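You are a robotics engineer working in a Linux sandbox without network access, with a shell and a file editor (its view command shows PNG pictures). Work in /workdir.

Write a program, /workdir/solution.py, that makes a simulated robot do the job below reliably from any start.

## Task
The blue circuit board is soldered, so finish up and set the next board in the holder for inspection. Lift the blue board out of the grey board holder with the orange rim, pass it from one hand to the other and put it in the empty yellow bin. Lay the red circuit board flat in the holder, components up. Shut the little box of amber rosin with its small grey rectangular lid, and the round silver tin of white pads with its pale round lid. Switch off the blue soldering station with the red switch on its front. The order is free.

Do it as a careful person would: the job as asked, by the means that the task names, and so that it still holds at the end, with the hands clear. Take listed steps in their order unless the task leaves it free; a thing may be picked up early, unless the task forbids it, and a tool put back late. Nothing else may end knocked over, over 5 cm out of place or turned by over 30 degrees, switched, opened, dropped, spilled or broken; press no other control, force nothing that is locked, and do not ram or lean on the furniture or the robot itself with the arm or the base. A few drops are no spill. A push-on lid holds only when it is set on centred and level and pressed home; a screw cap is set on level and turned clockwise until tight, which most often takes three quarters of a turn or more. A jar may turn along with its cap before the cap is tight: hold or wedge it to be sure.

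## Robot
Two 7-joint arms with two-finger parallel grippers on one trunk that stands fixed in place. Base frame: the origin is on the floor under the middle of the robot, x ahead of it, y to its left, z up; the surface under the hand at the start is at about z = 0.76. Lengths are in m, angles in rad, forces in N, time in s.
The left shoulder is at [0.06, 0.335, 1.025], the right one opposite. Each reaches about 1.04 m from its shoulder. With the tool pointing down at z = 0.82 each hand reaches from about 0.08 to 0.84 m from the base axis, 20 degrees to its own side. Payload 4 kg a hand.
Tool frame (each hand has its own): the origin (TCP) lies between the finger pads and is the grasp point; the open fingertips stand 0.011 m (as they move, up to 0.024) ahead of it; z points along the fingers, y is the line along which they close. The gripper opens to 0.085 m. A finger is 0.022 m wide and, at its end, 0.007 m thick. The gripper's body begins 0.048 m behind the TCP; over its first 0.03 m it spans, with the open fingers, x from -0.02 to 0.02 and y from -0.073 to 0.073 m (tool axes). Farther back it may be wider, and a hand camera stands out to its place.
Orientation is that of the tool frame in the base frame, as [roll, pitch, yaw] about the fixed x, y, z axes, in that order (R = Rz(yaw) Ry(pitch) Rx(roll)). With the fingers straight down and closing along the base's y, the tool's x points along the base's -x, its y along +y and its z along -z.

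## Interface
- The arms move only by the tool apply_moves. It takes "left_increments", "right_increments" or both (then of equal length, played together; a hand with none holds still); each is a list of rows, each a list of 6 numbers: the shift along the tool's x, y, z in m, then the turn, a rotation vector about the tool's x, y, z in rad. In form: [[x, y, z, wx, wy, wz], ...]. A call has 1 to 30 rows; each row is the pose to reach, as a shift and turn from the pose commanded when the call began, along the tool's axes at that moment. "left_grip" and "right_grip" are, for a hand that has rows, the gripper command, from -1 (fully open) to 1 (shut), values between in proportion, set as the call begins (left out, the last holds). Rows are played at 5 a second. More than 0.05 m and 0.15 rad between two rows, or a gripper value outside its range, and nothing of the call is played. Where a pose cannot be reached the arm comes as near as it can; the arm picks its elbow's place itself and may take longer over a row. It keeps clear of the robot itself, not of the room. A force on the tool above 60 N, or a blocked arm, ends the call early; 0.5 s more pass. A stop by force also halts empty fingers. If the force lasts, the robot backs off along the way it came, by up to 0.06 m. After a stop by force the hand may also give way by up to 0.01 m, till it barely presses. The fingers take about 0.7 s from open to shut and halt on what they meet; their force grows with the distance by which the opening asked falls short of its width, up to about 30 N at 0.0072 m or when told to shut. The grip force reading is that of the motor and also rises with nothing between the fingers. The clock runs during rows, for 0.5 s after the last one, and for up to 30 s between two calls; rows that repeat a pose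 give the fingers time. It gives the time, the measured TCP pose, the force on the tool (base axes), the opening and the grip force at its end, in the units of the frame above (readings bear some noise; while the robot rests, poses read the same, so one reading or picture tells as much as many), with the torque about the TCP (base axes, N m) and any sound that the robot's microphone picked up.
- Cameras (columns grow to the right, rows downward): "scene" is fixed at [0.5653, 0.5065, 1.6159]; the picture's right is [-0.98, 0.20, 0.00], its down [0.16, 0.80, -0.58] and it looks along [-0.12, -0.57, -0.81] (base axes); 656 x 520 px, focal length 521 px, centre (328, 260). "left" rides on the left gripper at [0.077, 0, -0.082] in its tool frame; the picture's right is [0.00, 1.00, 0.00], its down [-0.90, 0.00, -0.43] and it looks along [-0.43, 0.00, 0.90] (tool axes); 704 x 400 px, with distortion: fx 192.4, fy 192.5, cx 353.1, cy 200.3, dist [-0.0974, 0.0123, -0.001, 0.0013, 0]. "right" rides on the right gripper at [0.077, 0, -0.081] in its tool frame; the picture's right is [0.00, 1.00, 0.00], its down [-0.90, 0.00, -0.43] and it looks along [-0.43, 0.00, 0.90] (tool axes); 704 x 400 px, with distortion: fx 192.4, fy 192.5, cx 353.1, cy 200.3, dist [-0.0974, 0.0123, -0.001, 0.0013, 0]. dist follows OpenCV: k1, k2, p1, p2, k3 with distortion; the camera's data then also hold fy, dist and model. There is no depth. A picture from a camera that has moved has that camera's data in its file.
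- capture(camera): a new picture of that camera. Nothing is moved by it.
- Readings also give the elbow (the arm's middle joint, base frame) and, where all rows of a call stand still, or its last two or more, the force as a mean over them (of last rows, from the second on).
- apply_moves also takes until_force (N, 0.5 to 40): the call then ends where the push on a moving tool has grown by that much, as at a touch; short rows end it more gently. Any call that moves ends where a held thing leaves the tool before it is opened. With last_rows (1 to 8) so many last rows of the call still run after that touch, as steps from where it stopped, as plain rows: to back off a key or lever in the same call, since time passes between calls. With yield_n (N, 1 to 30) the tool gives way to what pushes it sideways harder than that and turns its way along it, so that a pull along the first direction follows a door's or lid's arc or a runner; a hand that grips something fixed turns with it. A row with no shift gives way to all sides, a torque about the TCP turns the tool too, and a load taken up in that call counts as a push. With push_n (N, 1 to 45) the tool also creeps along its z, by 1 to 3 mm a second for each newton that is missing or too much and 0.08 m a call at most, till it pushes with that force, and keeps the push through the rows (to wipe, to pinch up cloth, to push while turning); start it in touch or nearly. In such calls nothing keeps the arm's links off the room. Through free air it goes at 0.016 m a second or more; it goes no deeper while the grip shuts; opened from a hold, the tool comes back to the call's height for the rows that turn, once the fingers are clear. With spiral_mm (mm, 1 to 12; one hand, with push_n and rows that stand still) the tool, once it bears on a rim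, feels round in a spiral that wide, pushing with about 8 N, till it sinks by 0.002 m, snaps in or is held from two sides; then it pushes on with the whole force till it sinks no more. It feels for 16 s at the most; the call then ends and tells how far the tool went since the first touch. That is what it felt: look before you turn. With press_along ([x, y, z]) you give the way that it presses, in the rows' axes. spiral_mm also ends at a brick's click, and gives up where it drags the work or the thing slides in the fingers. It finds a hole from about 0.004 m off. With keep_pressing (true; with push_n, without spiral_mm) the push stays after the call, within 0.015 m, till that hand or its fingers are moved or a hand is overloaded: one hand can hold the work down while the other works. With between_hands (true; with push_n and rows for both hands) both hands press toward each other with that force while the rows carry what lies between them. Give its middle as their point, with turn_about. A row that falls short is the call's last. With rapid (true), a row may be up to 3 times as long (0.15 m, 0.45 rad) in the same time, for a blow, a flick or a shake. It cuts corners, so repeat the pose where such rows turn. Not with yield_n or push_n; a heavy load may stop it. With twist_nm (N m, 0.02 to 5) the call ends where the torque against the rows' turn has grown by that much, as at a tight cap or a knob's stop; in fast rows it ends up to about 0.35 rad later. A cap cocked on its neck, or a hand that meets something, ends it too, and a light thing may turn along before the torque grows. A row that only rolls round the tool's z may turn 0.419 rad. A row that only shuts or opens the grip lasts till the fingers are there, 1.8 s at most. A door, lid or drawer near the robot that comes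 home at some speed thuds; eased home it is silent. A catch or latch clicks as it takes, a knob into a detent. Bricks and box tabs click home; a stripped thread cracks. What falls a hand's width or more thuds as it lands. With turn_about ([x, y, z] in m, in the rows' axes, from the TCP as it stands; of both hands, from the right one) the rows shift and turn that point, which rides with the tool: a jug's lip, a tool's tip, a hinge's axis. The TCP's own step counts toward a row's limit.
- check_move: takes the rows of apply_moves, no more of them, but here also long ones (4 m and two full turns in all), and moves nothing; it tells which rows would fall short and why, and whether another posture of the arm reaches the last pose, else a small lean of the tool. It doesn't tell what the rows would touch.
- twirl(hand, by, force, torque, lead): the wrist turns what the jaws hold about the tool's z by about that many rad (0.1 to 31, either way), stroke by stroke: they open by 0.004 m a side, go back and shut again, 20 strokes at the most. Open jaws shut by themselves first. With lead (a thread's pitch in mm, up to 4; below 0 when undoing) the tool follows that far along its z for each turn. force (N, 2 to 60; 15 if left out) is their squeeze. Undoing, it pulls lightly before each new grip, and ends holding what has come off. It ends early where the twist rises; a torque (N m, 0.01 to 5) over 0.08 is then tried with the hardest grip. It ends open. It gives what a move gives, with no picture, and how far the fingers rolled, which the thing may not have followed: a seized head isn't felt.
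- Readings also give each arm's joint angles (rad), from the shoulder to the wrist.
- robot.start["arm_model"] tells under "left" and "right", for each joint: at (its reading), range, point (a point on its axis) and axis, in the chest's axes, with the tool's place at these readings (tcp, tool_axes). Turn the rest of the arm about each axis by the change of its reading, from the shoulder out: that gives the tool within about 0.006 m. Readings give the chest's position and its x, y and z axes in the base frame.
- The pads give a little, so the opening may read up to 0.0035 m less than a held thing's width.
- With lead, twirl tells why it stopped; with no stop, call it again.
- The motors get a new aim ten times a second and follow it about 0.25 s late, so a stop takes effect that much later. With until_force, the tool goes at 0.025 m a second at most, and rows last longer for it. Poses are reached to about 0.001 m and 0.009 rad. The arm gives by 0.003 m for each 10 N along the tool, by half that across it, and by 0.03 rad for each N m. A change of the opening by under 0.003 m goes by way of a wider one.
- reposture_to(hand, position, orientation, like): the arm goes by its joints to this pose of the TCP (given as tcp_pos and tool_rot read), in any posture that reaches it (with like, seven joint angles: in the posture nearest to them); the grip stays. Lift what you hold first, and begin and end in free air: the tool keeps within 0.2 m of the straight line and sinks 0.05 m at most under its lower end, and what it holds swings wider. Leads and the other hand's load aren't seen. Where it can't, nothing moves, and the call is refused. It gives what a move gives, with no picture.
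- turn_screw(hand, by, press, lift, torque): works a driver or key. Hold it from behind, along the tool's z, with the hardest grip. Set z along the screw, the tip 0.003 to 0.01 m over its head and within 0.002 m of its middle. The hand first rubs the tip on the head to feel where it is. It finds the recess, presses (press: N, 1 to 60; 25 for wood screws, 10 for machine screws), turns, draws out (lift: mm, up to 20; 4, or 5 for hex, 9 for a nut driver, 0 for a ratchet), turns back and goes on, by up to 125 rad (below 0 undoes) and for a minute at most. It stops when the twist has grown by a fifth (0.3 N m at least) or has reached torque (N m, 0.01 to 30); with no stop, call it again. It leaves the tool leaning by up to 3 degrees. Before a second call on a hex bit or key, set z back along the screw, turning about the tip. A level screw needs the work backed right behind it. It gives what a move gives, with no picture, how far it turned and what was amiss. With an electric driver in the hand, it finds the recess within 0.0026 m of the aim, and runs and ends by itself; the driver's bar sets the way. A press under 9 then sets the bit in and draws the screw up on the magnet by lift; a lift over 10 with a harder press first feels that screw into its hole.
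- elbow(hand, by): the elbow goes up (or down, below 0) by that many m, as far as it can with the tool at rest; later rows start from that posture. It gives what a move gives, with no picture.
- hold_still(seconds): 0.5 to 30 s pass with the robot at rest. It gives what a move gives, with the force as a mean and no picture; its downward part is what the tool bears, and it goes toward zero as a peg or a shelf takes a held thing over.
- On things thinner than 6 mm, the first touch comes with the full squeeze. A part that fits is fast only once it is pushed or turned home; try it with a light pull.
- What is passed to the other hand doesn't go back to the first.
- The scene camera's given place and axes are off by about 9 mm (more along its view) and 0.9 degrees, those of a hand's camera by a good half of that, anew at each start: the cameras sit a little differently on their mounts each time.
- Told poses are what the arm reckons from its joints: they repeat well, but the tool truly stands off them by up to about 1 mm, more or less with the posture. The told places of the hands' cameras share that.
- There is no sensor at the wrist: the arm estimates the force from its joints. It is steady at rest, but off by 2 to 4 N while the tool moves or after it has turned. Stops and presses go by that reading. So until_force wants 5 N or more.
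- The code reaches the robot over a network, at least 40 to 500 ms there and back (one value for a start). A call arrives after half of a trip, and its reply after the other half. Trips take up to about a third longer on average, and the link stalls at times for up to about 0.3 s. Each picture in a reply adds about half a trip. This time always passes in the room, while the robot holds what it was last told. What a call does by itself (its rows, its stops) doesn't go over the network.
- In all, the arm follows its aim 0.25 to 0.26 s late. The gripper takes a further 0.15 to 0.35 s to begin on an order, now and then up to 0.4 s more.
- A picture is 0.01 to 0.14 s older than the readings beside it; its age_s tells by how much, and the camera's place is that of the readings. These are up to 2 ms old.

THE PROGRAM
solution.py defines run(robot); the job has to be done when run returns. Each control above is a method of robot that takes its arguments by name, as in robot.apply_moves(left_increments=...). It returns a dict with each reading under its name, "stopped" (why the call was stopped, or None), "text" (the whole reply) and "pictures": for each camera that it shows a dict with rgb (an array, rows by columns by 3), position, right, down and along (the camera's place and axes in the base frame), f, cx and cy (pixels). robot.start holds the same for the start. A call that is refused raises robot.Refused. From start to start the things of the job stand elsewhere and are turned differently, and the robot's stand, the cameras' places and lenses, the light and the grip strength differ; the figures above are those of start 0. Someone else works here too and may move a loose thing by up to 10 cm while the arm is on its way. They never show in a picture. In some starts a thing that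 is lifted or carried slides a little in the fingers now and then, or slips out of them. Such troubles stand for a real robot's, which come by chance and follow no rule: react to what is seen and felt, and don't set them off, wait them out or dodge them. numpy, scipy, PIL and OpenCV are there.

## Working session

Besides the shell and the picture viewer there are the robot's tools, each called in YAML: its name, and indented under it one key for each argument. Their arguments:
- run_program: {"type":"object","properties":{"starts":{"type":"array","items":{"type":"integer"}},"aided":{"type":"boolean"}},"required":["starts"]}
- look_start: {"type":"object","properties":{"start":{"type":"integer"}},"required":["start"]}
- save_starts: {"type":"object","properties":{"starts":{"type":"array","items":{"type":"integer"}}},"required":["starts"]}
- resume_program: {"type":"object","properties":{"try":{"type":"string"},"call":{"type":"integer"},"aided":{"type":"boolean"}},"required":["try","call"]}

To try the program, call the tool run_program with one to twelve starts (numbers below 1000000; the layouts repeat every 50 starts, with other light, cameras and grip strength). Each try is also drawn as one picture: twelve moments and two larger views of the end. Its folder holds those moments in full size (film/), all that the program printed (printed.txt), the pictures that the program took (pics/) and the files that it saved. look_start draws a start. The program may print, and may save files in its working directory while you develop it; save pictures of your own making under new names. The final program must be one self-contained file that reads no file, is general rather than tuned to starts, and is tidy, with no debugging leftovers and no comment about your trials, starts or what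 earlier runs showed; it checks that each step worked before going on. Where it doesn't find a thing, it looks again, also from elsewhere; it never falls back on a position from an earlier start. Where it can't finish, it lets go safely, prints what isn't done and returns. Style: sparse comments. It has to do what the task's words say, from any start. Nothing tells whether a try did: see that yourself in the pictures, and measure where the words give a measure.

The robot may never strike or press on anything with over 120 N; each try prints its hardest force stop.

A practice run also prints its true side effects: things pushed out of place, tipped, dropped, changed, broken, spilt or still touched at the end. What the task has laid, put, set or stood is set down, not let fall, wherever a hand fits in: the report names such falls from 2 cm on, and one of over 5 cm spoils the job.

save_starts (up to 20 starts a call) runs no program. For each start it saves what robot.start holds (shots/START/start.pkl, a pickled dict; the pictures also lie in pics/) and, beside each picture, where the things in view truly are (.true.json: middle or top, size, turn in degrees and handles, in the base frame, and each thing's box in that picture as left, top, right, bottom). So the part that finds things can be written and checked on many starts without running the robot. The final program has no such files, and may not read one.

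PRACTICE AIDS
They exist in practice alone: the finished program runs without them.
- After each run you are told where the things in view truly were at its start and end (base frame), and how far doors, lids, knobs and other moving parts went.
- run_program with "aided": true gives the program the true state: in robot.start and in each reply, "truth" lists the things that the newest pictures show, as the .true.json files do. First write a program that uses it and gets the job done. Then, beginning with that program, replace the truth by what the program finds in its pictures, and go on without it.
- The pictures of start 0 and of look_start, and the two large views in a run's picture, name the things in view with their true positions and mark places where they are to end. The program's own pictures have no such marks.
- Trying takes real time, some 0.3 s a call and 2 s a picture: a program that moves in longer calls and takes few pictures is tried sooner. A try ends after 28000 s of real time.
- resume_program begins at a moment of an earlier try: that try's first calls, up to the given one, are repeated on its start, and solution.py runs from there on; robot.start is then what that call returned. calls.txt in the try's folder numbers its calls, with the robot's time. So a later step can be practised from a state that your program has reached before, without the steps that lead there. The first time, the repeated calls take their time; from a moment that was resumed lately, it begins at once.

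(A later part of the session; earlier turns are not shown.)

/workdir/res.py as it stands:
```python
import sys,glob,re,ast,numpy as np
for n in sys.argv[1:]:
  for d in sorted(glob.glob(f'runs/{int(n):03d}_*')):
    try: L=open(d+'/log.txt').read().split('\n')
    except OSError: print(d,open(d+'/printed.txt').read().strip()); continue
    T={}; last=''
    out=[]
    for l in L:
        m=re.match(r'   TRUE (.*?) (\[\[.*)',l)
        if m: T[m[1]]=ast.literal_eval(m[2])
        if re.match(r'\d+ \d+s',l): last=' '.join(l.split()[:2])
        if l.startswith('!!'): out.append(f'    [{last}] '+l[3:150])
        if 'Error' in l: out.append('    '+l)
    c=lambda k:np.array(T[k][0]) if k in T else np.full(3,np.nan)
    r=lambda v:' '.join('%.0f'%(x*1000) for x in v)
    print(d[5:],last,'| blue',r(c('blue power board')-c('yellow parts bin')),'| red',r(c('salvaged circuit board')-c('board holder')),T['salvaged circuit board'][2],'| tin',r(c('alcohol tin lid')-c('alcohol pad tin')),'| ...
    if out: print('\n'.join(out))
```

run_program:
  starts: [21,71,59,62,88,117,74,76,77,81,86,63]
  aided: true

```text
start 21: the program ran to its end; ended at 1155 s after 570 calls; force stops 0; side effects: none; picture: runs/030_start21/film.png
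truly, at the start (base frame, m): blue power board middle [0.53, 0.12, 0.779], turned -90.0 degrees; yellow parts bin middle [0.279, 0.343, 0.79], turned 59.0 degrees; salvaged circuit board middle [0.399, -0.013, 0.765], turned 70.0 degrees; board holder bed top [0.53, 0.12, 0.774], turned -90.0 degrees; rosin box middle [0.84, -0.307, 0.766], turned -26.0 degrees; alcohol pad tin middle [0.265, -0.023, 0.771], turned 54.0 degrees; soldering station switch middle [0.693, 0.134, 0.803], turned to 12.0 degrees (shut -12.0, open 12.0); soldering iron middle [0.656, 0.29, 0.803], turned -90.0 degrees; rechargeable cell middle [0.528, 0.331, 0.767], turned -113.0 degrees; iron cord middle [0.57, 0.245, 0.771]; rechargeable cell middle [0.516, 0.364, 0.767], turned -82.0 degrees; card reader middle [0.476, -0.14, 0.764], turned 77.0 degrees; drive caddy middle [0.416, -0.244, 0.785], turned -96.0 degrees; laptop fan wheel middle [0.299, -0.204, 0.785], turned to 0.0 degrees (shut 0.0, open 360.0); board holder middle [0.53, 0.12, 0.77], turned -90.0 degrees; brass wool middle [0.64, 0.363, 0.779], slid to -0.0 (shut 0.0, open 0.011)
truly, at the end (base frame, m): blue power board middle [0.28, 0.345, 0.769], turned 60.0 degrees; yellow parts bin middle [0.279, 0.343, 0.79], turned 59.0 degrees; salvaged circuit board middle [0.53, 0.118, 0.779], turned 90.0 degrees; board holder bed top [0.53, 0.12, 0.774], turned -90.0 degrees; rosin box middle [0.652, -0.203, 0.766], turned 0.0 degrees; alcohol pad tin middle [0.265, -0.024, 0.771], turned 54.0 degrees; soldering station switch middle [0.693, 0.134, 0.801], turned to -12.0 degrees (shut -12.0, open 12.0); laptop middle [0.333, -0.334, 0.78], turned -96.0 degrees; mouse main button middle [0.492, -0.449, 0.779], slid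 to -0.0 (shut 0.0, open 0.001); memory module middle [0.304, -0.341, 0.786], turned -96.0 degrees; memory module middle [0.294, -0.34, 0.782], turned -96.0 degrees; computer mouse middle [0.499, -0.478, 0.774], turned -102.0 degrees; mouse menu button middle [0.517, -0.454, 0.779], slid to -0.0 (shut 0.0, open 0.001); laptop lid middle [0.334, -0.334, 0.764], turned to -0.0 degrees (shut 0.0, open 130.0); blue memory bundle middle [0.506, -0.589, 0.785], turned -114.0 degrees; hard drive middle [0.518, 0.446, 0.764], turned -11.0 degrees
truly, parts that move: soldering station switch turns from -12 (shut) to 12 (open) degrees: 12 at the start, -12 to 12 on the way, -12 at the end; laptop fan wheel turns from 0 (shut) to 360 (open) degrees: 0 at the start, 0 to 0 on the way, 0 at the end; brass wool slides from 0 (shut) to 11 (open) mm: -0 at the start, -0 to -0 on the way, -0 at the end; battery lock slider slides from 0 (shut) to 3 (open) mm: 0 at the start, 0 to 0 on the way, 0 at the end; laptop lid turns from 0 (shut) to 130 (open) degrees: -0 at the start, -0 to -0 on the way, -0 at the end; mouse main button slides from 0 (shut) to 1 (open) mm: -0 at the start, -0 to -0 on the way, -0 at the end; mouse wheel turns from 0 (shut) to 360 (open) degrees: 0 at the start, 0 to 0 on the way, 0 at the end; mouse menu button slides from 0 (shut) to 1 (open) mm: -0 at the start, -0 to -0 on the way, -0 at the end

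start 71: the program ran to its end; ended at 1164 s after 618 calls; force stops 0; side effects: screwdriver was pushed out of place; picture: runs/030_start71/film.png
truly, at the start (base frame, m): blue power board middle [0.53, 0.12, 0.779], turned -90.0 degrees; yellow parts bin middle [0.279, 0.343, 0.79], turned 59.0 degrees; salvaged circuit board middle [0.399, -0.013, 0.765], turned 70.0 degrees; board holder bed top [0.53, 0.12, 0.774], turned -90.0 degrees; rosin box middle [0.84, -0.307, 0.766], turned -26.0 degrees; alcohol pad tin middle [0.265, -0.023, 0.771], turned 54.0 degrees; soldering station switch middle [0.693, 0.134, 0.803], turned to 12.0 degrees (shut -12.0, open 12.0); drive caddy middle [0.417, -0.244, 0.785], turned -96.0 degrees; card reader middle [0.476, -0.14, 0.764], turned 77.0 degrees; laptop fan wheel middle [0.299, -0.204, 0.785], turned to 0.0 degrees (shut 0.0, open 360.0); battery lock slider middle [0.259, -0.181, 0.791], slid to 0.0 (shut 0.0, open 0.003); rosin box lid middle [0.54, -0.23, 0.762], turned -90.0 degrees; board holder middle [0.53, 0.12, 0.77], turned -90.0 degrees; dust brush middle [0.474, 0.059, 0.765], turned 90.0 degrees; iron cord middle [0.57, 0.245, 0.771]; ashtray collar middle [0.67, -0.311, 0.847], turned -102.0 degrees
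truly, at the end (base frame, m): blue power board middle [0.28, 0.345, 0.769], turned 59.0 degrees; yellow parts bin middle [0.279, 0.343, 0.79], turned 59.0 degrees; salvaged circuit board middle [0.53, 0.12, 0.779], turned 90.0 degrees; board holder bed top [0.53, 0.12, 0.774], turned -90.0 degrees; rosin box middle [0.652, -0.202, 0.766], turned 1.0 degrees; alcohol pad tin middle [0.265, -0.022, 0.771], turned 54.0 degrees; soldering station switch middle [0.693, 0.134, 0.801], turned to -12.0 degrees (shut -12.0, open 12.0); solder reel middle [0.4, 0.514, 0.793], turned -90.0 degrees; laptop middle [0.333, -0.334, 0.78], turned -96.0 degrees; mouse main button middle [0.492, -0.449, 0.779], slid to -0.0 (shut 0.0, open 0.001); memory module middle [0.304, -0.341, 0.786], turned -96.0 degrees; memory module middle [0.294, -0.34, 0.782], turned -96.0 degrees; computer mouse middle [0.499, -0.478, 0.774], turned -102.0 degrees; mouse menu button middle [0.517, -0.454, 0.779], slid to -0.0 (shut 0.0, open 0.001); pad plus key middle [0.32, 0.6, 0.778], slid to -0.0 (shut 0.0, open 0.003); laptop lid middle [0.334, -0.334, 0.764], turned to -0.0 degrees (shut 0.0, open 130.0)
truly, parts that move: soldering station switch turns from -12 (shut) to 12 (open) degrees: 12 at the start, -12 to 12 on the way, -12 at the end; laptop fan wheel turns from 0 (shut) to 360 (open) degrees: 0 at the start, 0 to 0 on the way, 0 at the end; battery lock slider slides from 0 (shut) to 3 (open) mm: 0 at the start, 0 to 0 on the way, 0 at the end; laptop lid turns from 0 (shut) to 130 (open) degrees: -0 at the start, -0 to -0 on the way, -0 at the end; mouse main button slides from 0 (shut) to 1 (open) mm: -0 at the start, -0 to -0 on the way, -0 at the end; mouse menu button slides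 from 0 (shut) to 1 (open) mm: -0 at the start, -0 to -0 on the way, -0 at the end; pad minus key slides from 0 (shut) to 3 (open) mm: -0 at the start, -0 to -0 on the way, -0 at the end; pad plus key slides from 0 (shut) to 3 (open) mm: -0 at the start, -0 to -0 on the way, -0 at the end

start 59: the program ran to its end; ended at 3569 s after 1852 calls; force stops 0; side effects: solder reel was pushed out of place; screwdriver was pushed out of place; picture: runs/030_start59/film.png
truly, at the start (base frame, m): blue power board middle [0.53, 0.12, 0.779], turned -90.0 degrees; yellow parts bin middle [0.34, 0.255, 0.79], turned 98.0 degrees; salvaged circuit board middle [0.392, 0.002, 0.765], turned -30.0 degrees; board holder bed top [0.53, 0.12, 0.774], turned -90.0 degrees; rosin box middle [0.847, -0.298, 0.766], turned -97.0 degrees; alcohol pad tin middle [0.385, 0.093, 0.771], turned -75.0 degrees; soldering station switch middle [0.693, 0.134, 0.803], turned to 12.0 degrees (shut -12.0, open 12.0); soldering iron middle [0.656, 0.29, 0.803], turned -90.0 degrees; iron cord middle [0.57, 0.245, 0.771]; rechargeable cell middle [0.528, 0.331, 0.767], turned -113.0 degrees; board holder middle [0.53, 0.12, 0.77], turned -90.0 degrees; rechargeable cell middle [0.516, 0.364, 0.767], turned -82.0 degrees; paste spreader middle [0.61, 0.18, 0.764], turned -82.0 degrees; iron heat dial middle [0.683, 0.174, 0.8], turned to -120.0 degrees (shut -120.0, open 120.0); iron stand middle [0.65, 0.29, 0.786], turned -90.0 degrees; dust brush middle [0.474, 0.058, 0.765], turned 90.0 degrees
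truly, at the end (base frame, m): blue power board middle [0.34, 0.257, 0.769], turned 99.0 degrees; yellow parts bin middle [0.34, 0.255, 0.79], turned 98.0 degrees; salvaged circuit board middle [0.53, 0.12, 0.779], turned -90.0 degrees; board holder bed top [0.53, 0.12, 0.774], turned -90.0 degrees; rosin box middle [0.847, -0.298, 0.766], turned -97.0 degrees; alcohol pad tin middle [0.377, 0.105, 0.771], turned -78.0 degrees; soldering station switch middle [0.693, 0.134, 0.801], turned to -12.0 degrees (shut -12.0, open 12.0); alcohol tin lid middle [0.363, 0.476, 0.761], turned -142.0 degrees; laptop middle [0.333, -0.334, 0.78], turned -96.0 degrees; mouse main button middle [0.492, -0.449, 0.779], slid to -0.0 (shut 0.0, open 0.001); memory module middle [0.304, -0.341, 0.786], turned -96.0 degrees; mouse wheel middle [0.504, -0.453, 0.776], turned to 0.0 degrees (shut 0.0, open 360.0); pad minus key middle [0.349, 0.6, 0.778], slid to -0.0 (shut 0.0, open 0.003); computer mouse middle [0.499, -0.478, 0.774], turned -102.0 degrees; memory module middle [0.294, -0.34, 0.782], turned -96.0 degrees; mouse menu button middle [0.517, -0.454, 0.779], slid to -0.0 (shut 0.0, open 0.001)
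truly, parts that move: soldering station switch turns from -12 (shut) to 12 (open) degrees: 12 at the start, -12 to 12 on the way, -12 at the end; iron heat dial turns from -120 (shut) to 120 (open) degrees: -120 at the start, -120 to -120 on the way, -120 at the end; laptop lid turns from 0 (shut) to 130 (open) degrees: -0 at the start, -0 to -0 on the way, -0 at the end; mouse main button slides from 0 (shut) to 1 (open) mm: -0 at the start, -0 to -0 on the way, -0 at the end; mouse wheel turns from 0 (shut) to 360 (open) degrees: 0 at the start, 0 to 0 on the way, 0 at the end; mouse menu button slides from 0 (shut) to 1 (open) mm: -0 at the start, -0 to -0 on the way, -0 at the end; pad minus key slides from 0 (shut) to 3 (open) mm: -0 at the start, -0 to -0 on the way, -0 at the end; laptop fan wheel turns from 0 (shut) to 360 (open) degrees: 0 at the start, 0 to 0 on the way, 0 at the end

start 62: the program ran to its end; ended at 1253 s after 729 calls; force stops 0; side effects: none; picture: runs/030_start62/film.png
truly, at the start (base frame, m): blue power board middle [0.53, 0.12, 0.779], turned -90.0 degrees; yellow parts bin middle [0.271, 0.319, 0.79], turned -29.0 degrees; salvaged circuit board middle [0.388, -0.047, 0.765], turned 127.0 degrees; board holder bed top [0.53, 0.12, 0.774], turned -90.0 degrees; rosin box middle [0.814, -0.181, 0.766], turned 102.0 degrees; alcohol pad tin middle [0.265, 0.041, 0.771], turned 48.0 degrees; soldering station switch middle [0.693, 0.134, 0.803], turned to 12.0 degrees (shut -12.0, open 12.0); card reader middle [0.476, -0.14, 0.764], turned 77.0 degrees; soldering iron middle [0.656, 0.29, 0.803], turned -90.0 degrees; iron cord middle [0.57, 0.245, 0.771]; rosin box lid middle [0.54, -0.23, 0.762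], turned -90.0 degrees; drive caddy middle [0.416, -0.244, 0.785], turned -96.0 degrees; ashtray collar middle [0.67, -0.311, 0.847], turned -102.0 degrees; screw carton lid middle [0.649, -0.12, 0.777], turned -98.0 degrees; rechargeable cell middle [0.528, 0.331, 0.767], turned -113.0 degrees; board holder middle [0.53, 0.12, 0.77], turned -90.0 degrees
truly, at the end (base frame, m): blue power board middle [0.274, 0.318, 0.769], turned -28.0 degrees; yellow parts bin middle [0.271, 0.319, 0.79], turned -29.0 degrees; salvaged circuit board middle [0.53, 0.12, 0.779], turned 90.0 degrees; board holder bed top [0.53, 0.12, 0.774], turned -90.0 degrees; rosin box middle [0.666, -0.209, 0.766], turned -178.0 degrees; alcohol pad tin middle [0.264, 0.037, 0.771], turned 47.0 degrees; soldering station switch middle [0.693, 0.134, 0.801], turned to -12.0 degrees (shut -12.0, open 12.0); solder reel middle [0.4, 0.513, 0.793], turned -90.0 degrees; laptop middle [0.333, -0.334, 0.78], turned -96.0 degrees; mouse main button middle [0.492, -0.449, 0.779], slid to -0.0 (shut 0.0, open 0.001); memory module middle [0.304, -0.341, 0.786], turned -96.0 degrees; pad minus key middle [0.349, 0.6, 0.778], slid to -0.0 (shut 0.0, open 0.003); memory module middle [0.294, -0.34, 0.782], turned -96.0 degrees; computer mouse middle [0.499, -0.478, 0.774], turned -102.0 degrees; mouse menu button middle [0.517, -0.454, 0.779], slid to -0.0 (shut 0.0, open 0.001); pad plus key middle [0.32, 0.6, 0.778], slid to -0.0 (shut 0.0, open 0.003)
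truly, parts that move: soldering station switch turns from -12 (shut) to 12 (open) degrees: 12 at the start, -12 to 12 on the way, -12 at the end; monitor panel turns from 0 (shut) to 15 (open) degrees: -0 at the start, -0 to -0 on the way, -0 at the end; laptop lid turns from 0 (shut) to 130 (open) degrees: -0 at the start, -0 to -0 on the way, -0 at the end; mouse main button slides from 0 (shut) to 1 (open) mm: -0 at the start, -0 to -0 on the way, -0 at the end; mouse wheel turns from 0 (shut) to 360 (open) degrees: 0 at the start, 0 to 0 on the way, 0 at the end; mouse menu button slides from 0 (shut) to 1 (open) mm: -0 at the start, -0 to -0 on the way, -0 at the end; pad minus key slides from 0 (shut) to 3 (open) mm: -0 at the start, -0 to -0 on the way, -0 at the end; pad plus key slides from 0 (shut) to 3 (open) mm: -0 at the start, -0 to -0 on the way, -0 at the end

start 88: the program ran to its end; ended at 804 s after 470 calls; force stops 0; side effects: none; picture: runs/030_start88/film.png
truly, at the start (base frame, m): blue power board middle [0.58, 0.17, 0.779], turned -90.0 degrees; yellow parts bin middle [0.334, 0.377, 0.79], turned -42.0 degrees; salvaged circuit board middle [0.334, 0.092, 0.765], turned -178.0 degrees; board holder bed top [0.58, 0.17, 0.774], turned -90.0 degrees; rosin box middle [0.873, -0.096, 0.766], turned -77.0 degrees; alcohol pad tin middle [0.457, 0.114, 0.771], turned -56.0 degrees; soldering station switch middle [0.743, 0.184, 0.803], turned to 12.0 degrees (shut -12.0, open 12.0); drive caddy middle [0.466, -0.194, 0.785], turned -96.0 degrees; laptop fan wheel middle [0.349, -0.154, 0.785], turned to 0.0 degrees (shut 0.0, open 360.0); battery lock slider middle [0.309, -0.131, 0.791], slid to 0.0 (shut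 0.0, open 0.003); board holder middle [0.58, 0.17, 0.77], turned -90.0 degrees; iron cord middle [0.62, 0.295, 0.771]; card reader middle [0.526, -0.09, 0.764], turned 77.0 degrees; rechargeable cell middle [0.578, 0.381, 0.767], turned -113.0 degrees; dust brush middle [0.524, 0.108, 0.765], turned 90.0 degrees; soldering iron middle [0.706, 0.34, 0.803], turned -90.0 degrees
truly, at the end (base frame, m): blue power board middle [0.336, 0.375, 0.769], turned -42.0 degrees; yellow parts bin middle [0.334, 0.377, 0.79], turned -42.0 degrees; salvaged circuit board middle [0.58, 0.17, 0.779], turned -90.0 degrees; board holder bed top [0.58, 0.17, 0.774], turned -90.0 degrees; rosin box middle [0.685, -0.149, 0.766], turned 0.0 degrees; alcohol pad tin middle [0.457, 0.113, 0.771], turned -56.0 degrees; soldering station switch middle [0.743, 0.184, 0.801], turned to -12.0 degrees (shut -12.0, open 12.0); solder reel middle [0.45, 0.563, 0.793], turned -90.0 degrees; laptop middle [0.383, -0.284, 0.78], turned -96.0 degrees; memory module middle [0.354, -0.291, 0.786], turned -96.0 degrees; memory module middle [0.344, -0.29, 0.782], turned -96.0 degrees; mouse main button middle [0.542, -0.399, 0.779], slid to -0.0 (shut 0.0, open 0.001); computer mouse middle [0.549, -0.428, 0.774], turned -102.0 degrees; laptop lid middle [0.384, -0.284, 0.764], turned to -0.0 degrees (shut 0.0, open 130.0); blue memory bundle middle [0.556, -0.539, 0.785], turned -114.0 degrees; mouse menu button middle [0.567, -0.404, 0.779], slid to -0.0 (shut 0.0, open 0.001)
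truly, parts that move: soldering station switch turns from -12 (shut) to 12 (open) degrees: 12 at the start, -12 to 12 on the way, -12 at the end; laptop fan wheel turns from 0 (shut) to 360 (open) degrees: 0 at the start, 0 to 0 on the way, 0 at the end; battery lock slider slides from 0 (shut) to 3 (open) mm: 0 at the start, 0 to 0 on the way, 0 at the end; laptop lid turns from 0 (shut) to 130 (open) degrees: -0 at the start, -0 to -0 on the way, -0 at the end; mouse main button slides from 0 (shut) to 1 (open) mm: -0 at the start, -0 to -0 on the way, -0 at the end; mouse menu button slides from 0 (shut) to 1 (open) mm: -0 at the start, -0 to -0 on the way, -0 at the end; pad plus key slides from 0 (shut) to 3 (open) mm: -0 at the start, -0 to -0 on the way, -0 at the end; pad minus key slides from 0 (shut) to 3 (open) mm: -0 at the start, -0 to -0 on the way, -0 at the end

start 117: the program ran to its end; ended at 702 s after 352 calls; force stops 0; side effects: none; picture: runs/030_start117/film.png
truly, at the start (base frame, m): blue power board middle [0.58, 0.12, 0.779], turned -90.0 degrees; yellow parts bin middle [0.375, 0.352, 0.79], turned 31.0 degrees; salvaged circuit board middle [0.308, 0.002, 0.765], turned -39.0 degrees; board holder bed top [0.58, 0.12, 0.774], turned -90.0 degrees; rosin box middle [0.805, -0.155, 0.766], turned -99.0 degrees; alcohol pad tin middle [0.419, 0.068, 0.771], turned 113.0 degrees; soldering station switch middle [0.743, 0.134, 0.803], turned to 12.0 degrees (shut -12.0, open 12.0); drive caddy middle [0.466, -0.244, 0.785], turned -96.0 degrees; card reader middle [0.526, -0.14, 0.764], turned 77.0 degrees; rosin box lid middle [0.59, -0.23, 0.762], turned -90.0 degrees; laptop fan wheel middle [0.349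, -0.204, 0.785], turned to 0.0 degrees (shut 0.0, open 360.0); ashtray collar middle [0.72, -0.311, 0.847], turned -102.0 degrees; battery lock slider middle [0.309, -0.181, 0.791], slid to 0.0 (shut 0.0, open 0.003); rechargeable cell middle [0.578, 0.331, 0.767], turned -113.0 degrees; rechargeable cell middle [0.566, 0.364, 0.767], turned -82.0 degrees; laptop middle [0.383, -0.334, 0.78], turned -96.0 degrees
truly, at the end (base frame, m): blue power board middle [0.376, 0.355, 0.769], turned 31.0 degrees; yellow parts bin middle [0.375, 0.352, 0.79], turned 31.0 degrees; salvaged circuit board middle [0.58, 0.12, 0.779], turned 90.0 degrees; board holder bed top [0.58, 0.12, 0.774], turned -90.0 degrees; rosin box middle [0.702, -0.205, 0.766], turned -89.0 degrees; alcohol pad tin middle [0.419, 0.068, 0.771], turned 113.0 degrees; soldering station switch middle [0.743, 0.134, 0.801], turned to -12.0 degrees (shut -12.0, open 12.0); solder reel middle [0.45, 0.513, 0.793], turned -90.0 degrees; memory module middle [0.354, -0.341, 0.786], turned -96.0 degrees; laptop middle [0.383, -0.334, 0.78], turned -96.0 degrees; memory module middle [0.344, -0.34, 0.782], turned -96.0 degrees; laptop lid middle [0.384, -0.334, 0.764], turned to -0.0 degrees (shut 0.0, open 130.0); mouse main button middle [0.542, -0.449, 0.779], slid to -0.0 (shut 0.0, open 0.001); computer mouse middle [0.549, -0.478, 0.774], turned -102.0 degrees; mouse menu button middle [0.567, -0.454, 0.779], slid to -0.0 (shut 0.0, open 0.001); drive caddy middle [0.466, -0.244, 0.785], turned -96.0 degrees
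truly, parts that move: soldering station switch turns from -12 (shut) to 12 (open) degrees: 12 at the start, -12 to 12 on the way, -12 at the end; laptop fan wheel turns from 0 (shut) to 360 (open) degrees: 0 at the start, 0 to 0 on the way, 0 at the end; battery lock slider slides from 0 (shut) to 3 (open) mm: 0 at the start, 0 to 0 on the way, 0 at the end; laptop lid turns from 0 (shut) to 130 (open) degrees: -0 at the start, -0 to -0 on the way, -0 at the end; mouse main button slides from 0 (shut) to 1 (open) mm: -0 at the start, -0 to -0 on the way, -0 at the end; mouse menu button slides from 0 (shut) to 1 (open) mm: -0 at the start, -0 to -0 on the way, -0 at the end; pad plus key slides from 0 (shut) to 3 (open) mm: -0 at the start, -0 to -0 on the way, -0 at the end; pad minus key slides from 0 (shut) to 3 (open) mm: -0 at the start, -0 to -0 on the way, -0 at the end

start 74: the program ran to its end; ended at 642 s after 409 calls; force stops 0; side effects: none; picture: runs/030_start74/film.png
truly, at the start (base frame, m): blue power board middle [0.53, 0.12, 0.779], turned -90.0 degrees; yellow parts bin middle [0.327, 0.328, 0.79], turned -57.0 degrees; salvaged circuit board middle [0.412, 0.011, 0.765], turned 175.0 degrees; board holder bed top [0.53, 0.12, 0.774], turned -90.0 degrees; rosin box middle [0.767, -0.121, 0.766], turned -165.0 degrees; alcohol pad tin middle [0.401, 0.14, 0.771], turned 57.0 degrees; soldering station switch middle [0.693, 0.134, 0.803], turned to 12.0 degrees (shut -12.0, open 12.0); card reader middle [0.476, -0.14, 0.764], turned 77.0 degrees; drive caddy middle [0.416, -0.244, 0.785], turned -96.0 degrees; laptop fan wheel middle [0.299, -0.204, 0.785], turned to 0.0 degrees (shut 0.0, open 360.0); rechargeable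 cell middle [0.528, 0.331, 0.767], turned -113.0 degrees; rechargeable cell middle [0.516, 0.364, 0.767], turned -82.0 degrees; soldering iron middle [0.656, 0.29, 0.803], turned -90.0 degrees; rosin box lid middle [0.54, -0.23, 0.762], turned -90.0 degrees; battery lock slider middle [0.259, -0.181, 0.791], slid to 0.0 (shut 0.0, open 0.003); iron cord middle [0.57, 0.245, 0.771]
truly, at the end (base frame, m): blue power board middle [0.328, 0.326, 0.769], turned -57.0 degrees; yellow parts bin middle [0.327, 0.328, 0.79], turned -57.0 degrees; salvaged circuit board middle [0.53, 0.119, 0.779], turned 90.0 degrees; board holder bed top [0.53, 0.12, 0.774], turned -90.0 degrees; rosin box middle [0.65, -0.209, 0.766], turned 179.0 degrees; alcohol pad tin middle [0.402, 0.141, 0.771], turned 57.0 degrees; soldering station switch middle [0.693, 0.134, 0.801], turned to -12.0 degrees (shut -12.0, open 12.0); solder reel middle [0.4, 0.513, 0.793], turned -90.0 degrees; laptop middle [0.333, -0.334, 0.78], turned -96.0 degrees; mouse main button middle [0.492, -0.449, 0.779], slid to -0.0 (shut 0.0, open 0.001); memory module middle [0.304, -0.341, 0.786], turned -96.0 degrees; memory module middle [0.294, -0.34, 0.782], turned -96.0 degrees; computer mouse middle [0.499, -0.478, 0.774], turned -102.0 degrees; mouse menu button middle [0.517, -0.454, 0.779], slid to -0.0 (shut 0.0, open 0.001); laptop lid middle [0.334, -0.334, 0.764], turned to -0.0 degrees (shut 0.0, open 130.0); blue memory bundle middle [0.506, -0.589, 0.785], turned -114.0 degrees
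truly, parts that move: soldering station switch turns from -12 (shut) to 12 (open) degrees: 12 at the start, -12 to 12 on the way, -12 at the end; laptop fan wheel turns from 0 (shut) to 360 (open) degrees: 0 at the start, 0 to 0 on the way, 0 at the end; battery lock slider slides from 0 (shut) to 3 (open) mm: 0 at the start, 0 to 0 on the way, 0 at the end; laptop lid turns from 0 (shut) to 130 (open) degrees: -0 at the start, -0 to -0 on the way, -0 at the end; mouse main button slides from 0 (shut) to 1 (open) mm: -0 at the start, -0 to -0 on the way, -0 at the end; mouse menu button slides from 0 (shut) to 1 (open) mm: -0 at the start, -0 to -0 on the way, -0 at the end; pad minus key slides from 0 (shut) to 3 (open) mm: -0 at the start, -0 to -0 on the way, -0 at the end; pad plus key slides from 0 (shut) to 3 (open) mm: -0 at the start, -0 to -0 on the way, -0 at the end

start 76: the program ran to its end; ended at 568 s after 367 calls; force stops 0; side effects: none; picture: runs/030_start76/film.png
truly, at the start (base frame, m): blue power board middle [0.58, 0.07, 0.779], turned -90.0 degrees; yellow parts bin middle [0.434, 0.314, 0.79], turned -179.0 degrees; salvaged circuit board middle [0.452, -0.096, 0.765], turned -22.0 degrees; board holder bed top [0.58, 0.07, 0.774], turned -90.0 degrees; rosin box middle [0.814, -0.239, 0.766], turned -33.0 degrees; alcohol pad tin middle [0.303, -0.037, 0.771], turned -107.0 degrees; soldering station switch middle [0.743, 0.084, 0.803], turned to 12.0 degrees (shut -12.0, open 12.0); laptop fan wheel middle [0.349, -0.254, 0.785], turned to 0.0 degrees (shut 0.0, open 360.0); battery lock slider middle [0.309, -0.231, 0.791], slid to 0.0 (shut 0.0, open 0.003); drive caddy middle [0.467, -0.294, 0.785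], turned -96.0 degrees; alcohol tin lid middle [0.32, 0.07, 0.761], turned -90.0 degrees; dust brush middle [0.524, 0.009, 0.765], turned 90.0 degrees; board holder middle [0.58, 0.07, 0.77], turned -90.0 degrees; card reader middle [0.526, -0.19, 0.764], turned 77.0 degrees; iron cord middle [0.62, 0.195, 0.771]; memory module middle [0.354, -0.391, 0.786], turned -96.0 degrees
truly, at the end (base frame, m): blue power board middle [0.435, 0.317, 0.769], turned 90.0 degrees; yellow parts bin middle [0.434, 0.314, 0.79], turned -179.0 degrees; salvaged circuit board middle [0.58, 0.07, 0.779], turned 90.0 degrees; board holder bed top [0.58, 0.07, 0.774], turned -90.0 degrees; rosin box middle [0.707, -0.257, 0.766], turned -2.0 degrees; alcohol pad tin middle [0.303, -0.038, 0.771], turned -107.0 degrees; soldering station switch middle [0.743, 0.084, 0.801], turned to -12.0 degrees (shut -12.0, open 12.0); memory module middle [0.354, -0.391, 0.786], turned -96.0 degrees; laptop middle [0.383, -0.384, 0.78], turned -96.0 degrees; memory module middle [0.344, -0.39, 0.782], turned -96.0 degrees; solder reel middle [0.45, 0.464, 0.793], turned -90.0 degrees; pad plus key middle [0.37, 0.55, 0.778], slid to -0.0 (shut 0.0, open 0.003); pad minus key middle [0.399, 0.55, 0.778], slid to -0.0 (shut 0.0, open 0.003); pad enter key middle [0.332, 0.55, 0.777], slid to -0.0 (shut 0.0, open 0.003); pad six key middle [0.36, 0.569, 0.777], slid to -0.0 (shut 0.0, open 0.003); pad nine key middle [0.38, 0.569, 0.778], slid to -0.0 (shut 0.0, open 0.003)
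truly, parts that move: soldering station switch turns from -12 (shut) to 12 (open) degrees: 12 at the start, -12 to 12 on the way, -12 at the end; laptop fan wheel turns from 0 (shut) to 360 (open) degrees: 0 at the start, 0 to 0 on the way, 0 at the end; battery lock slider slides from 0 (shut) to 3 (open) mm: 0 at the start, 0 to 0 on the way, 0 at the end; laptop lid turns from 0 (shut) to 130 (open) degrees: -0 at the start, -0 to -0 on the way, -0 at the end; mouse main button slides from 0 (shut) to 1 (open) mm: -0 at the start, -0 to -0 on the way, -0 at the end; mouse menu button slides from 0 (shut) to 1 (open) mm: -0 at the start, -0 to -0 on the way, -0 at the end; pad minus key slides from 0 (shut) to 3 (open) mm: -0 at the start, -0 to -0 on the way, -0 at the end; pad plus key slides from 0 (shut) to 3 (open) mm: -0 at the start, -0 to -0 on the way, -0 at the end

start 77: the program ran to its end; ended at 582 s after 365 calls; force stops 0; side effects: none; picture: runs/030_start77/film.png
truly, at the start (base frame, m): blue power board middle [0.58, 0.17, 0.779], turned -90.0 degrees; yellow parts bin middle [0.391, 0.381, 0.79], turned 116.0 degrees; salvaged circuit board middle [0.414, 0.077, 0.765], turned 83.0 degrees; board holder bed top [0.58, 0.17, 0.774], turned -90.0 degrees; rosin box middle [0.795, -0.069, 0.766], turned -177.0 degrees; alcohol pad tin middle [0.414, 0.197, 0.771], turned 148.0 degrees; soldering station switch middle [0.743, 0.184, 0.803], turned to 12.0 degrees (shut -12.0, open 12.0); rechargeable cell middle [0.578, 0.381, 0.767], turned -113.0 degrees; iron cord middle [0.62, 0.295, 0.771]; rechargeable cell middle [0.566, 0.414, 0.767], turned -82.0 degrees; board holder middle [0.58, 0.17, 0.77], turned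 -90.0 degrees; soldering iron middle [0.706, 0.34, 0.803], turned -90.0 degrees; alcohol tin lid middle [0.32, 0.17, 0.761], turned -90.0 degrees; dust brush middle [0.524, 0.108, 0.765], turned 90.0 degrees; paste spreader middle [0.66, 0.23, 0.764], turned -82.0 degrees; solder reel middle [0.45, 0.563, 0.793], turned -90.0 degrees
truly, at the end (base frame, m): blue power board middle [0.39, 0.383, 0.769], turned 117.0 degrees; yellow parts bin middle [0.391, 0.381, 0.79], turned 116.0 degrees; salvaged circuit board middle [0.58, 0.169, 0.779], turned 90.0 degrees; board holder bed top [0.58, 0.17, 0.774], turned -90.0 degrees; rosin box middle [0.715, -0.154, 0.766], turned -180.0 degrees; alcohol pad tin middle [0.415, 0.197, 0.771], turned 148.0 degrees; soldering station switch middle [0.743, 0.184, 0.801], turned to -12.0 degrees (shut -12.0, open 12.0); solder reel middle [0.45, 0.563, 0.793], turned -90.0 degrees; laptop middle [0.383, -0.284, 0.78], turned -96.0 degrees; memory module middle [0.354, -0.291, 0.786], turned -96.0 degrees; memory module middle [0.344, -0.29, 0.782], turned -96.0 degrees; mouse main button middle [0.542, -0.399, 0.779], slid to -0.0 (shut 0.0, open 0.001); computer mouse middle [0.549, -0.428, 0.774], turned -102.0 degrees; pad plus key middle [0.37, 0.65, 0.778], slid to -0.0 (shut 0.0, open 0.003); mouse wheel middle [0.554, -0.403, 0.776], turned to 0.0 degrees (shut 0.0, open 360.0); laptop lid middle [0.384, -0.284, 0.764], turned to -0.0 degrees (shut 0.0, open 130.0)
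truly, parts that move: soldering station switch turns from -12 (shut) to 12 (open) degrees: 12 at the start, -12 to 12 on the way, -12 at the end; laptop fan wheel turns from 0 (shut) to 360 (open) degrees: 0 at the start, 0 to 0 on the way, 0 at the end; battery lock slider slides from 0 (shut) to 3 (open) mm: 0 at the start, 0 to 0 on the way, 0 at the end; laptop lid turns from 0 (shut) to 130 (open) degrees: -0 at the start, -0 to -0 on the way, -0 at the end; mouse main button slides from 0 (shut) to 1 (open) mm: -0 at the start, -0 to -0 on the way, -0 at the end; mouse menu button slides from 0 (shut) to 1 (open) mm: -0 at the start, -0 to -0 on the way, -0 at the end; pad plus key slides from 0 (shut) to 3 (open) mm: -0 at the start, -0 to -0 on the way, -0 at the end; pad minus key slides from 0 (shut) to 3 (open) mm: -0 at the start, -0 to -0 on the way, -0 at the end

start 81: the program ran to its end; ended at 633 s after 337 calls; force stops 0; side effects: none; picture: runs/030_start81/film.png
truly, at the start (base frame, m): blue power board middle [0.58, 0.07, 0.779], turned -90.0 degrees; yellow parts bin middle [0.347, 0.196, 0.79], turned 90.0 degrees; salvaged circuit board middle [0.324, -0.042, 0.765], turned 176.0 degrees; board holder bed top [0.58, 0.07, 0.774], turned -90.0 degrees; rosin box middle [0.777, -0.205, 0.766], turned 55.0 degrees; alcohol pad tin middle [0.454, 0.064, 0.771], turned 114.0 degrees; soldering station switch middle [0.743, 0.084, 0.803], turned to 12.0 degrees (shut -12.0, open 12.0); alcohol tin lid middle [0.32, 0.07, 0.761], turned -90.0 degrees; dust brush middle [0.524, 0.008, 0.765], turned 90.0 degrees; board holder middle [0.58, 0.07, 0.77], turned -90.0 degrees; iron cord middle [0.62, 0.195, 0.771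]; rechargeable cell middle [0.578, 0.281, 0.767], turned -113.0 degrees; rechargeable cell middle [0.566, 0.314, 0.767], turned -82.0 degrees; soldering iron middle [0.706, 0.24, 0.803], turned -90.0 degrees; battery lock slider middle [0.309, -0.231, 0.791], slid to 0.0 (shut 0.0, open 0.003); laptop fan wheel middle [0.349, -0.254, 0.785], turned to 0.0 degrees (shut 0.0, open 360.0)
truly, at the end (base frame, m): blue power board middle [0.345, 0.198, 0.769], turned 93.0 degrees; yellow parts bin middle [0.347, 0.196, 0.79], turned 90.0 degrees; salvaged circuit board middle [0.58, 0.069, 0.779], turned -90.0 degrees; board holder bed top [0.58, 0.07, 0.774], turned -90.0 degrees; rosin box middle [0.697, -0.256, 0.766], turned 90.0 degrees; alcohol pad tin middle [0.454, 0.063, 0.771], turned 114.0 degrees; soldering station switch middle [0.743, 0.084, 0.801], turned to -12.0 degrees (shut -12.0, open 12.0); memory module middle [0.354, -0.391, 0.786], turned -96.0 degrees; laptop middle [0.383, -0.384, 0.78], turned -96.0 degrees; memory module middle [0.344, -0.39, 0.782], turned -96.0 degrees; laptop lid middle [0.384, -0.384, 0.764], turned to -0.0 degrees (shut 0.0, open 130.0); drive caddy middle [0.466, -0.294, 0.785], turned -96.0 degrees; mouse main button middle [0.542, -0.499, 0.779], slid to -0.0 (shut 0.0, open 0.001); laptop fan wheel middle [0.349, -0.254, 0.785], turned to 0.0 degrees (shut 0.0, open 360.0); mouse menu button middle [0.567, -0.504, 0.779], slid to -0.0 (shut 0.0, open 0.001); computer mouse middle [0.549, -0.528, 0.774], turned -102.0 degrees
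truly, parts that move: soldering station switch turns from -12 (shut) to 12 (open) degrees: 12 at the start, -12 to 12 on the way, -12 at the end; battery lock slider slides from 0 (shut) to 3 (open) mm: 0 at the start, 0 to 0 on the way, 0 at the end; laptop fan wheel turns from 0 (shut) to 360 (open) degrees: 0 at the start, 0 to 0 on the way, 0 at the end; laptop lid turns from 0 (shut) to 130 (open) degrees: -0 at the start, -0 to -0 on the way, -0 at the end; mouse main button slides from 0 (shut) to 1 (open) mm: -0 at the start, -0 to -0 on the way, -0 at the end; mouse menu button slides from 0 (shut) to 1 (open) mm: -0 at the start, -0 to -0 on the way, -0 at the end; pad plus key slides from 0 (shut) to 3 (open) mm: -0 at the start, -0 to -0 on the way, -0 at the end; pad minus key slides from 0 (shut) to 3 (open) mm: -0 at the start, -0 to -0 on the way, -0 at the end

start 86: the program ran to its end; ended at 648 s after 362 calls; force stops 0; side effects: none; picture: runs/030_start86/film.png
truly, at the start (base frame, m): blue power board middle [0.58, 0.12, 0.779], turned -90.0 degrees; yellow parts bin middle [0.417, 0.302, 0.79], turned -85.0 degrees; salvaged circuit board middle [0.394, 0.159, 0.765], turned -164.0 degrees; board holder bed top [0.58, 0.12, 0.774], turned -90.0 degrees; rosin box middle [0.781, -0.121, 0.766], turned -2.0 degrees; alcohol pad tin middle [0.339, 0.03, 0.771], turned -94.0 degrees; soldering station switch middle [0.743, 0.134, 0.803], turned to 12.0 degrees (shut -12.0, open 12.0); card reader middle [0.526, -0.14, 0.764], turned 77.0 degrees; laptop fan wheel middle [0.349, -0.204, 0.785], turned to 0.0 degrees (shut 0.0, open 360.0); drive caddy middle [0.466, -0.244, 0.785], turned -96.0 degrees; battery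 lock slider middle [0.309, -0.181, 0.791], slid to 0.0 (shut 0.0, open 0.003); dust brush middle [0.524, 0.058, 0.765], turned 90.0 degrees; rosin box lid middle [0.59, -0.23, 0.762], turned -90.0 degrees; memory module middle [0.354, -0.341, 0.786], turned -96.0 degrees; screw carton lid middle [0.699, -0.12, 0.777], turned -98.0 degrees; memory module middle [0.344, -0.34, 0.782], turned -96.0 degrees
truly, at the end (base frame, m): blue power board middle [0.417, 0.304, 0.769], turned 95.0 degrees; yellow parts bin middle [0.417, 0.302, 0.79], turned -85.0 degrees; salvaged circuit board middle [0.58, 0.119, 0.779], turned -90.0 degrees; board holder bed top [0.58, 0.12, 0.774], turned -90.0 degrees; rosin box middle [0.703, -0.208, 0.766], turned 0.0 degrees; alcohol pad tin middle [0.339, 0.03, 0.771], turned -94.0 degrees; soldering station switch middle [0.743, 0.134, 0.801], turned to -12.0 degrees (shut -12.0, open 12.0); solder reel middle [0.45, 0.513, 0.793], turned -90.0 degrees; memory module middle [0.354, -0.341, 0.786], turned -96.0 degrees; laptop middle [0.383, -0.334, 0.78], turned -96.0 degrees; memory module middle [0.344, -0.34, 0.782], turned -96.0 degrees; pad plus key middle [0.37, 0.6, 0.778], slid to -0.0 (shut 0.0, open 0.003); pad minus key middle [0.399, 0.6, 0.778], slid to -0.0 (shut 0.0, open 0.003); pad enter key middle [0.332, 0.6, 0.777], slid to -0.0 (shut 0.0, open 0.003); laptop lid middle [0.384, -0.334, 0.764], turned to -0.0 degrees (shut 0.0, open 130.0); pad star key middle [0.399, 0.619, 0.778], slid to -0.0 (shut 0.0, open 0.003)
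truly, parts that move: soldering station switch turns from -12 (shut) to 12 (open) degrees: 12 at the start, -12 to 12 on the way, -12 at the end; laptop fan wheel turns from 0 (shut) to 360 (open) degrees: 0 at the start, 0 to 0 on the way, 0 at the end; battery lock slider slides from 0 (shut) to 3 (open) mm: 0 at the start, 0 to 0 on the way, 0 at the end; laptop lid turns from 0 (shut) to 130 (open) degrees: -0 at the start, -0 to -0 on the way, -0 at the end; mouse main button slides from 0 (shut) to 1 (open) mm: -0 at the start, -0 to -0 on the way, -0 at the end; mouse menu button slides from 0 (shut) to 1 (open) mm: -0 at the start, -0 to -0 on the way, -0 at the end; pad plus key slides from 0 (shut) to 3 (open) mm: -0 at the start, -0 to -0 on the way, -0 at the end; pad minus key slides from 0 (shut) to 3 (open) mm: -0 at the start, -0 to -0 on the way, -0 at the end

start 63: the program ran to its end; ended at 568 s after 312 calls; force stops 0; side effects: none; picture: runs/030_start63/film.png
truly, at the start (base frame, m): blue power board middle [0.58, 0.17, 0.779], turned -90.0 degrees; yellow parts bin middle [0.326, 0.339, 0.79], turned 70.0 degrees; salvaged circuit board middle [0.332, 0.01, 0.765], turned -20.0 degrees; board holder bed top [0.58, 0.17, 0.774], turned -90.0 degrees; rosin box middle [0.592, -0.325, 0.766], turned -159.0 degrees; alcohol pad tin middle [0.49, 0.318, 0.771], turned -132.0 degrees; drive caddy middle [0.466, -0.194, 0.785], turned -96.0 degrees; laptop fan wheel middle [0.349, -0.154, 0.785], turned to 0.0 degrees (shut 0.0, open 360.0); battery lock slider middle [0.309, -0.131, 0.791], slid to 0.0 (shut 0.0, open 0.003); card reader middle [0.526, -0.09, 0.764], turned 77.0 degrees; rosin box lid middle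 [0.59, -0.18, 0.762], turned -90.0 degrees; memory module middle [0.354, -0.291, 0.786], turned -96.0 degrees; memory module middle [0.344, -0.29, 0.782], turned -96.0 degrees; laptop middle [0.383, -0.284, 0.78], turned -96.0 degrees; laptop lid middle [0.384, -0.284, 0.764], turned to -0.0 degrees (shut 0.0, open 130.0); dust brush middle [0.524, 0.108, 0.765], turned 90.0 degrees
truly, at the end (base frame, m): blue power board middle [0.327, 0.341, 0.769], turned 70.0 degrees; yellow parts bin middle [0.326, 0.339, 0.79], turned 70.0 degrees; salvaged circuit board middle [0.58, 0.173, 0.779], turned 90.0 degrees; board holder bed top [0.58, 0.17, 0.774], turned -90.0 degrees; rosin box middle [0.593, -0.326, 0.766], turned -159.0 degrees; alcohol pad tin middle [0.492, 0.317, 0.771], turned -132.0 degrees; soldering station switch middle [0.743, 0.184, 0.801], turned to -12.0 degrees (shut -12.0, open 12.0); solder reel middle [0.45, 0.563, 0.793], turned -90.0 degrees; laptop middle [0.383, -0.284, 0.78], turned -96.0 degrees; memory module middle [0.354, -0.291, 0.786], turned -96.0 degrees; memory module middle [0.344, -0.29, 0.782], turned -96.0 degrees; mouse main button middle [0.542, -0.399, 0.779], slid to -0.0 (shut 0.0, open 0.001); computer mouse middle [0.549, -0.428, 0.774], turned -102.0 degrees; pad plus key middle [0.37, 0.65, 0.778], slid to -0.0 (shut 0.0, open 0.003); mouse wheel middle [0.554, -0.403, 0.776], turned to 0.0 degrees (shut 0.0, open 360.0); pad minus key middle [0.399, 0.65, 0.778], slid to -0.0 (shut 0.0, open 0.003)
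truly, parts that move: laptop fan wheel turns from 0 (shut) to 360 (open) degrees: 0 at the start, 0 to 0 on the way, 0 at the end; battery lock slider slides from 0 (shut) to 3 (open) mm: 0 at the start, 0 to 0 on the way, 0 at the end; laptop lid turns from 0 (shut) to 130 (open) degrees: -0 at the start, -0 to -0 on the way, -0 at the end; mouse main button slides from 0 (shut) to 1 (open) mm: -0 at the start, -0 to -0 on the way, -0 at the end; mouse menu button slides from 0 (shut) to 1 (open) mm: -0 at the start, -0 to -0 on the way, -0 at the end; pad plus key slides from 0 (shut) to 3 (open) mm: -0 at the start, -0 to -0 on the way, -0 at the end; pad minus key slides from 0 (shut) to 3 (open) mm: -0 at the start, -0 to -0 on the way, -0 at the end; pad enter key slides from 0 (shut) to 3 (open) mm: -0 at the start, -0 to -0 on the way, -0 at the end
```

```bash
cd /workdir && python3 res.py 30 | uniq -f2 | cut -c1-140
```

```text
030_start117 352 702s | blue 1 3 -21 | red 0 0 9 0 | tin 0 0 14 | rosin 0 0 9 | sw -12.0
030_start21 570 1155s | blue 1 2 -21 | red 0 -2 9 0 | tin 0 0 14 | rosin 0 0 9 | sw -12.0
030_start59 1852 3569s | blue 0 2 -21 | red 0 0 9 0 | tin -14 371 -10 | rosin -307 68 -4 | sw -12.0
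    [152 268s] shut the tin: the tin is no longer where it was
    [162 282s] shut the tin: the left hand did not arrive (stopped in row 2 (left hand): the held thing left the tool; the commanded pose is
    [202 334s] shut the tin: the tin is no longer where it was
    [217 356s] shut the tin: the tin lid did not snap home
    [242 390s] shut the tin: the tin is no longer where it was
    [252 402s] shut the tin: the left hand did not arrive (out of reach)
    [268 422s] shut the tin: the tin is no longer where it was
    [278 434s] shut the tin: the left hand did not arrive (out of reach)
    [340 531s] shut the tin: the tin is no longer where it was
    [355 552s] shut the tin: the tin lid did not snap home
    [377 584s] NOT DONE: shut the tin
    [641 1069s] shut the rosin box: the rosin box did not follow the screwdriver
    [750 1281s] shut the rosin box: the rosin box is nowhere to be seen
    [1810 3476s] NOT DONE: shut the rosin box
030_start62 729 1253s | blue 3 -1 -21 | red 0 0 9 0 | tin 0 0 14 | rosin 0 0 9 | sw -12.0
    [119 214s] shut the tin: the right hand was stopped: stopped (right hand): the held thing left the tool; the commanded pose is now the m
    [148 259s] shut the tin: the fingers missed the tin lid
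    [234 410s] shut the tin: the tin lid could not be made out
    [294 507s] shut the tin: the right hand was stopped: stopped (right hand): the held thing left the tool; the commanded pose is now the m
    [356 603s] shut the tin: the tin lid could not be made out
    [538 878s] lay the red board in the holder: the red board still rests on the rim
030_start63 312 568s | blue 1 2 -21 | red 0 3 9 0 | tin 0 0 14 | rosin 0 0 9 | sw -12.0
030_start71 618 1164s | blue 1 2 -21 | red 0 0 9 0 | tin 0 0 14 | rosin 0 0 9 | sw -12.0
    [225 377s] lay the red board in the holder: the left hand was stopped: stopped (left hand): the held thing left the tool; the commanded 
030_start74 409 642s | blue 1 -2 -21 | red 0 -1 9 0 | tin 0 0 14 | rosin 0 0 9 | sw -12.0
    [124 223s] shut the tin: the fingers missed the tin lid
    [178 287s] put the blue board in the bin: the right hand was stopped: stopped (right hand): the held thing left the tool; the commanded 
    [265 418s] lay the red board in the holder: the left hand did not arrive (stopped in row 1 (left hand): the held thing left the tool; th
030_start76 367 568s | blue 1 3 -21 | red 0 0 9 0 | tin 0 0 14 | rosin 0 0 9 | sw -12.0
    [163 264s] put the blue board in the bin: the right hand was stopped: stopped (right hand): the held thing left the tool; the commanded 
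    [343 538s] shut the rosin box: the rosin box is no longer where it was
030_start77 365 582s | blue -1 2 -21 | red 0 -1 9 0 | tin 0 0 14 | rosin 0 0 9 | sw -12.0
    [260 411s] lay the red board in the holder: the red board still rests on the rim
030_start81 337 633s | blue -2 2 -21 | red 0 -1 9 0 | tin 0 0 14 | rosin 0 0 9 | sw -12.0
030_start86 362 648s | blue 0 2 -21 | red 0 -1 9 0 | tin 0 0 14 | rosin 0 0 9 | sw -12.0
    [225 407s] lay the red board in the holder: the left hand was stopped: stopped (left hand): the held thing left the tool; the commanded 
030_start88 470 804s | blue 2 -2 -21 | red 0 0 9 0 | tin 0 0 14 | rosin 0 0 9 | sw -12.0
```

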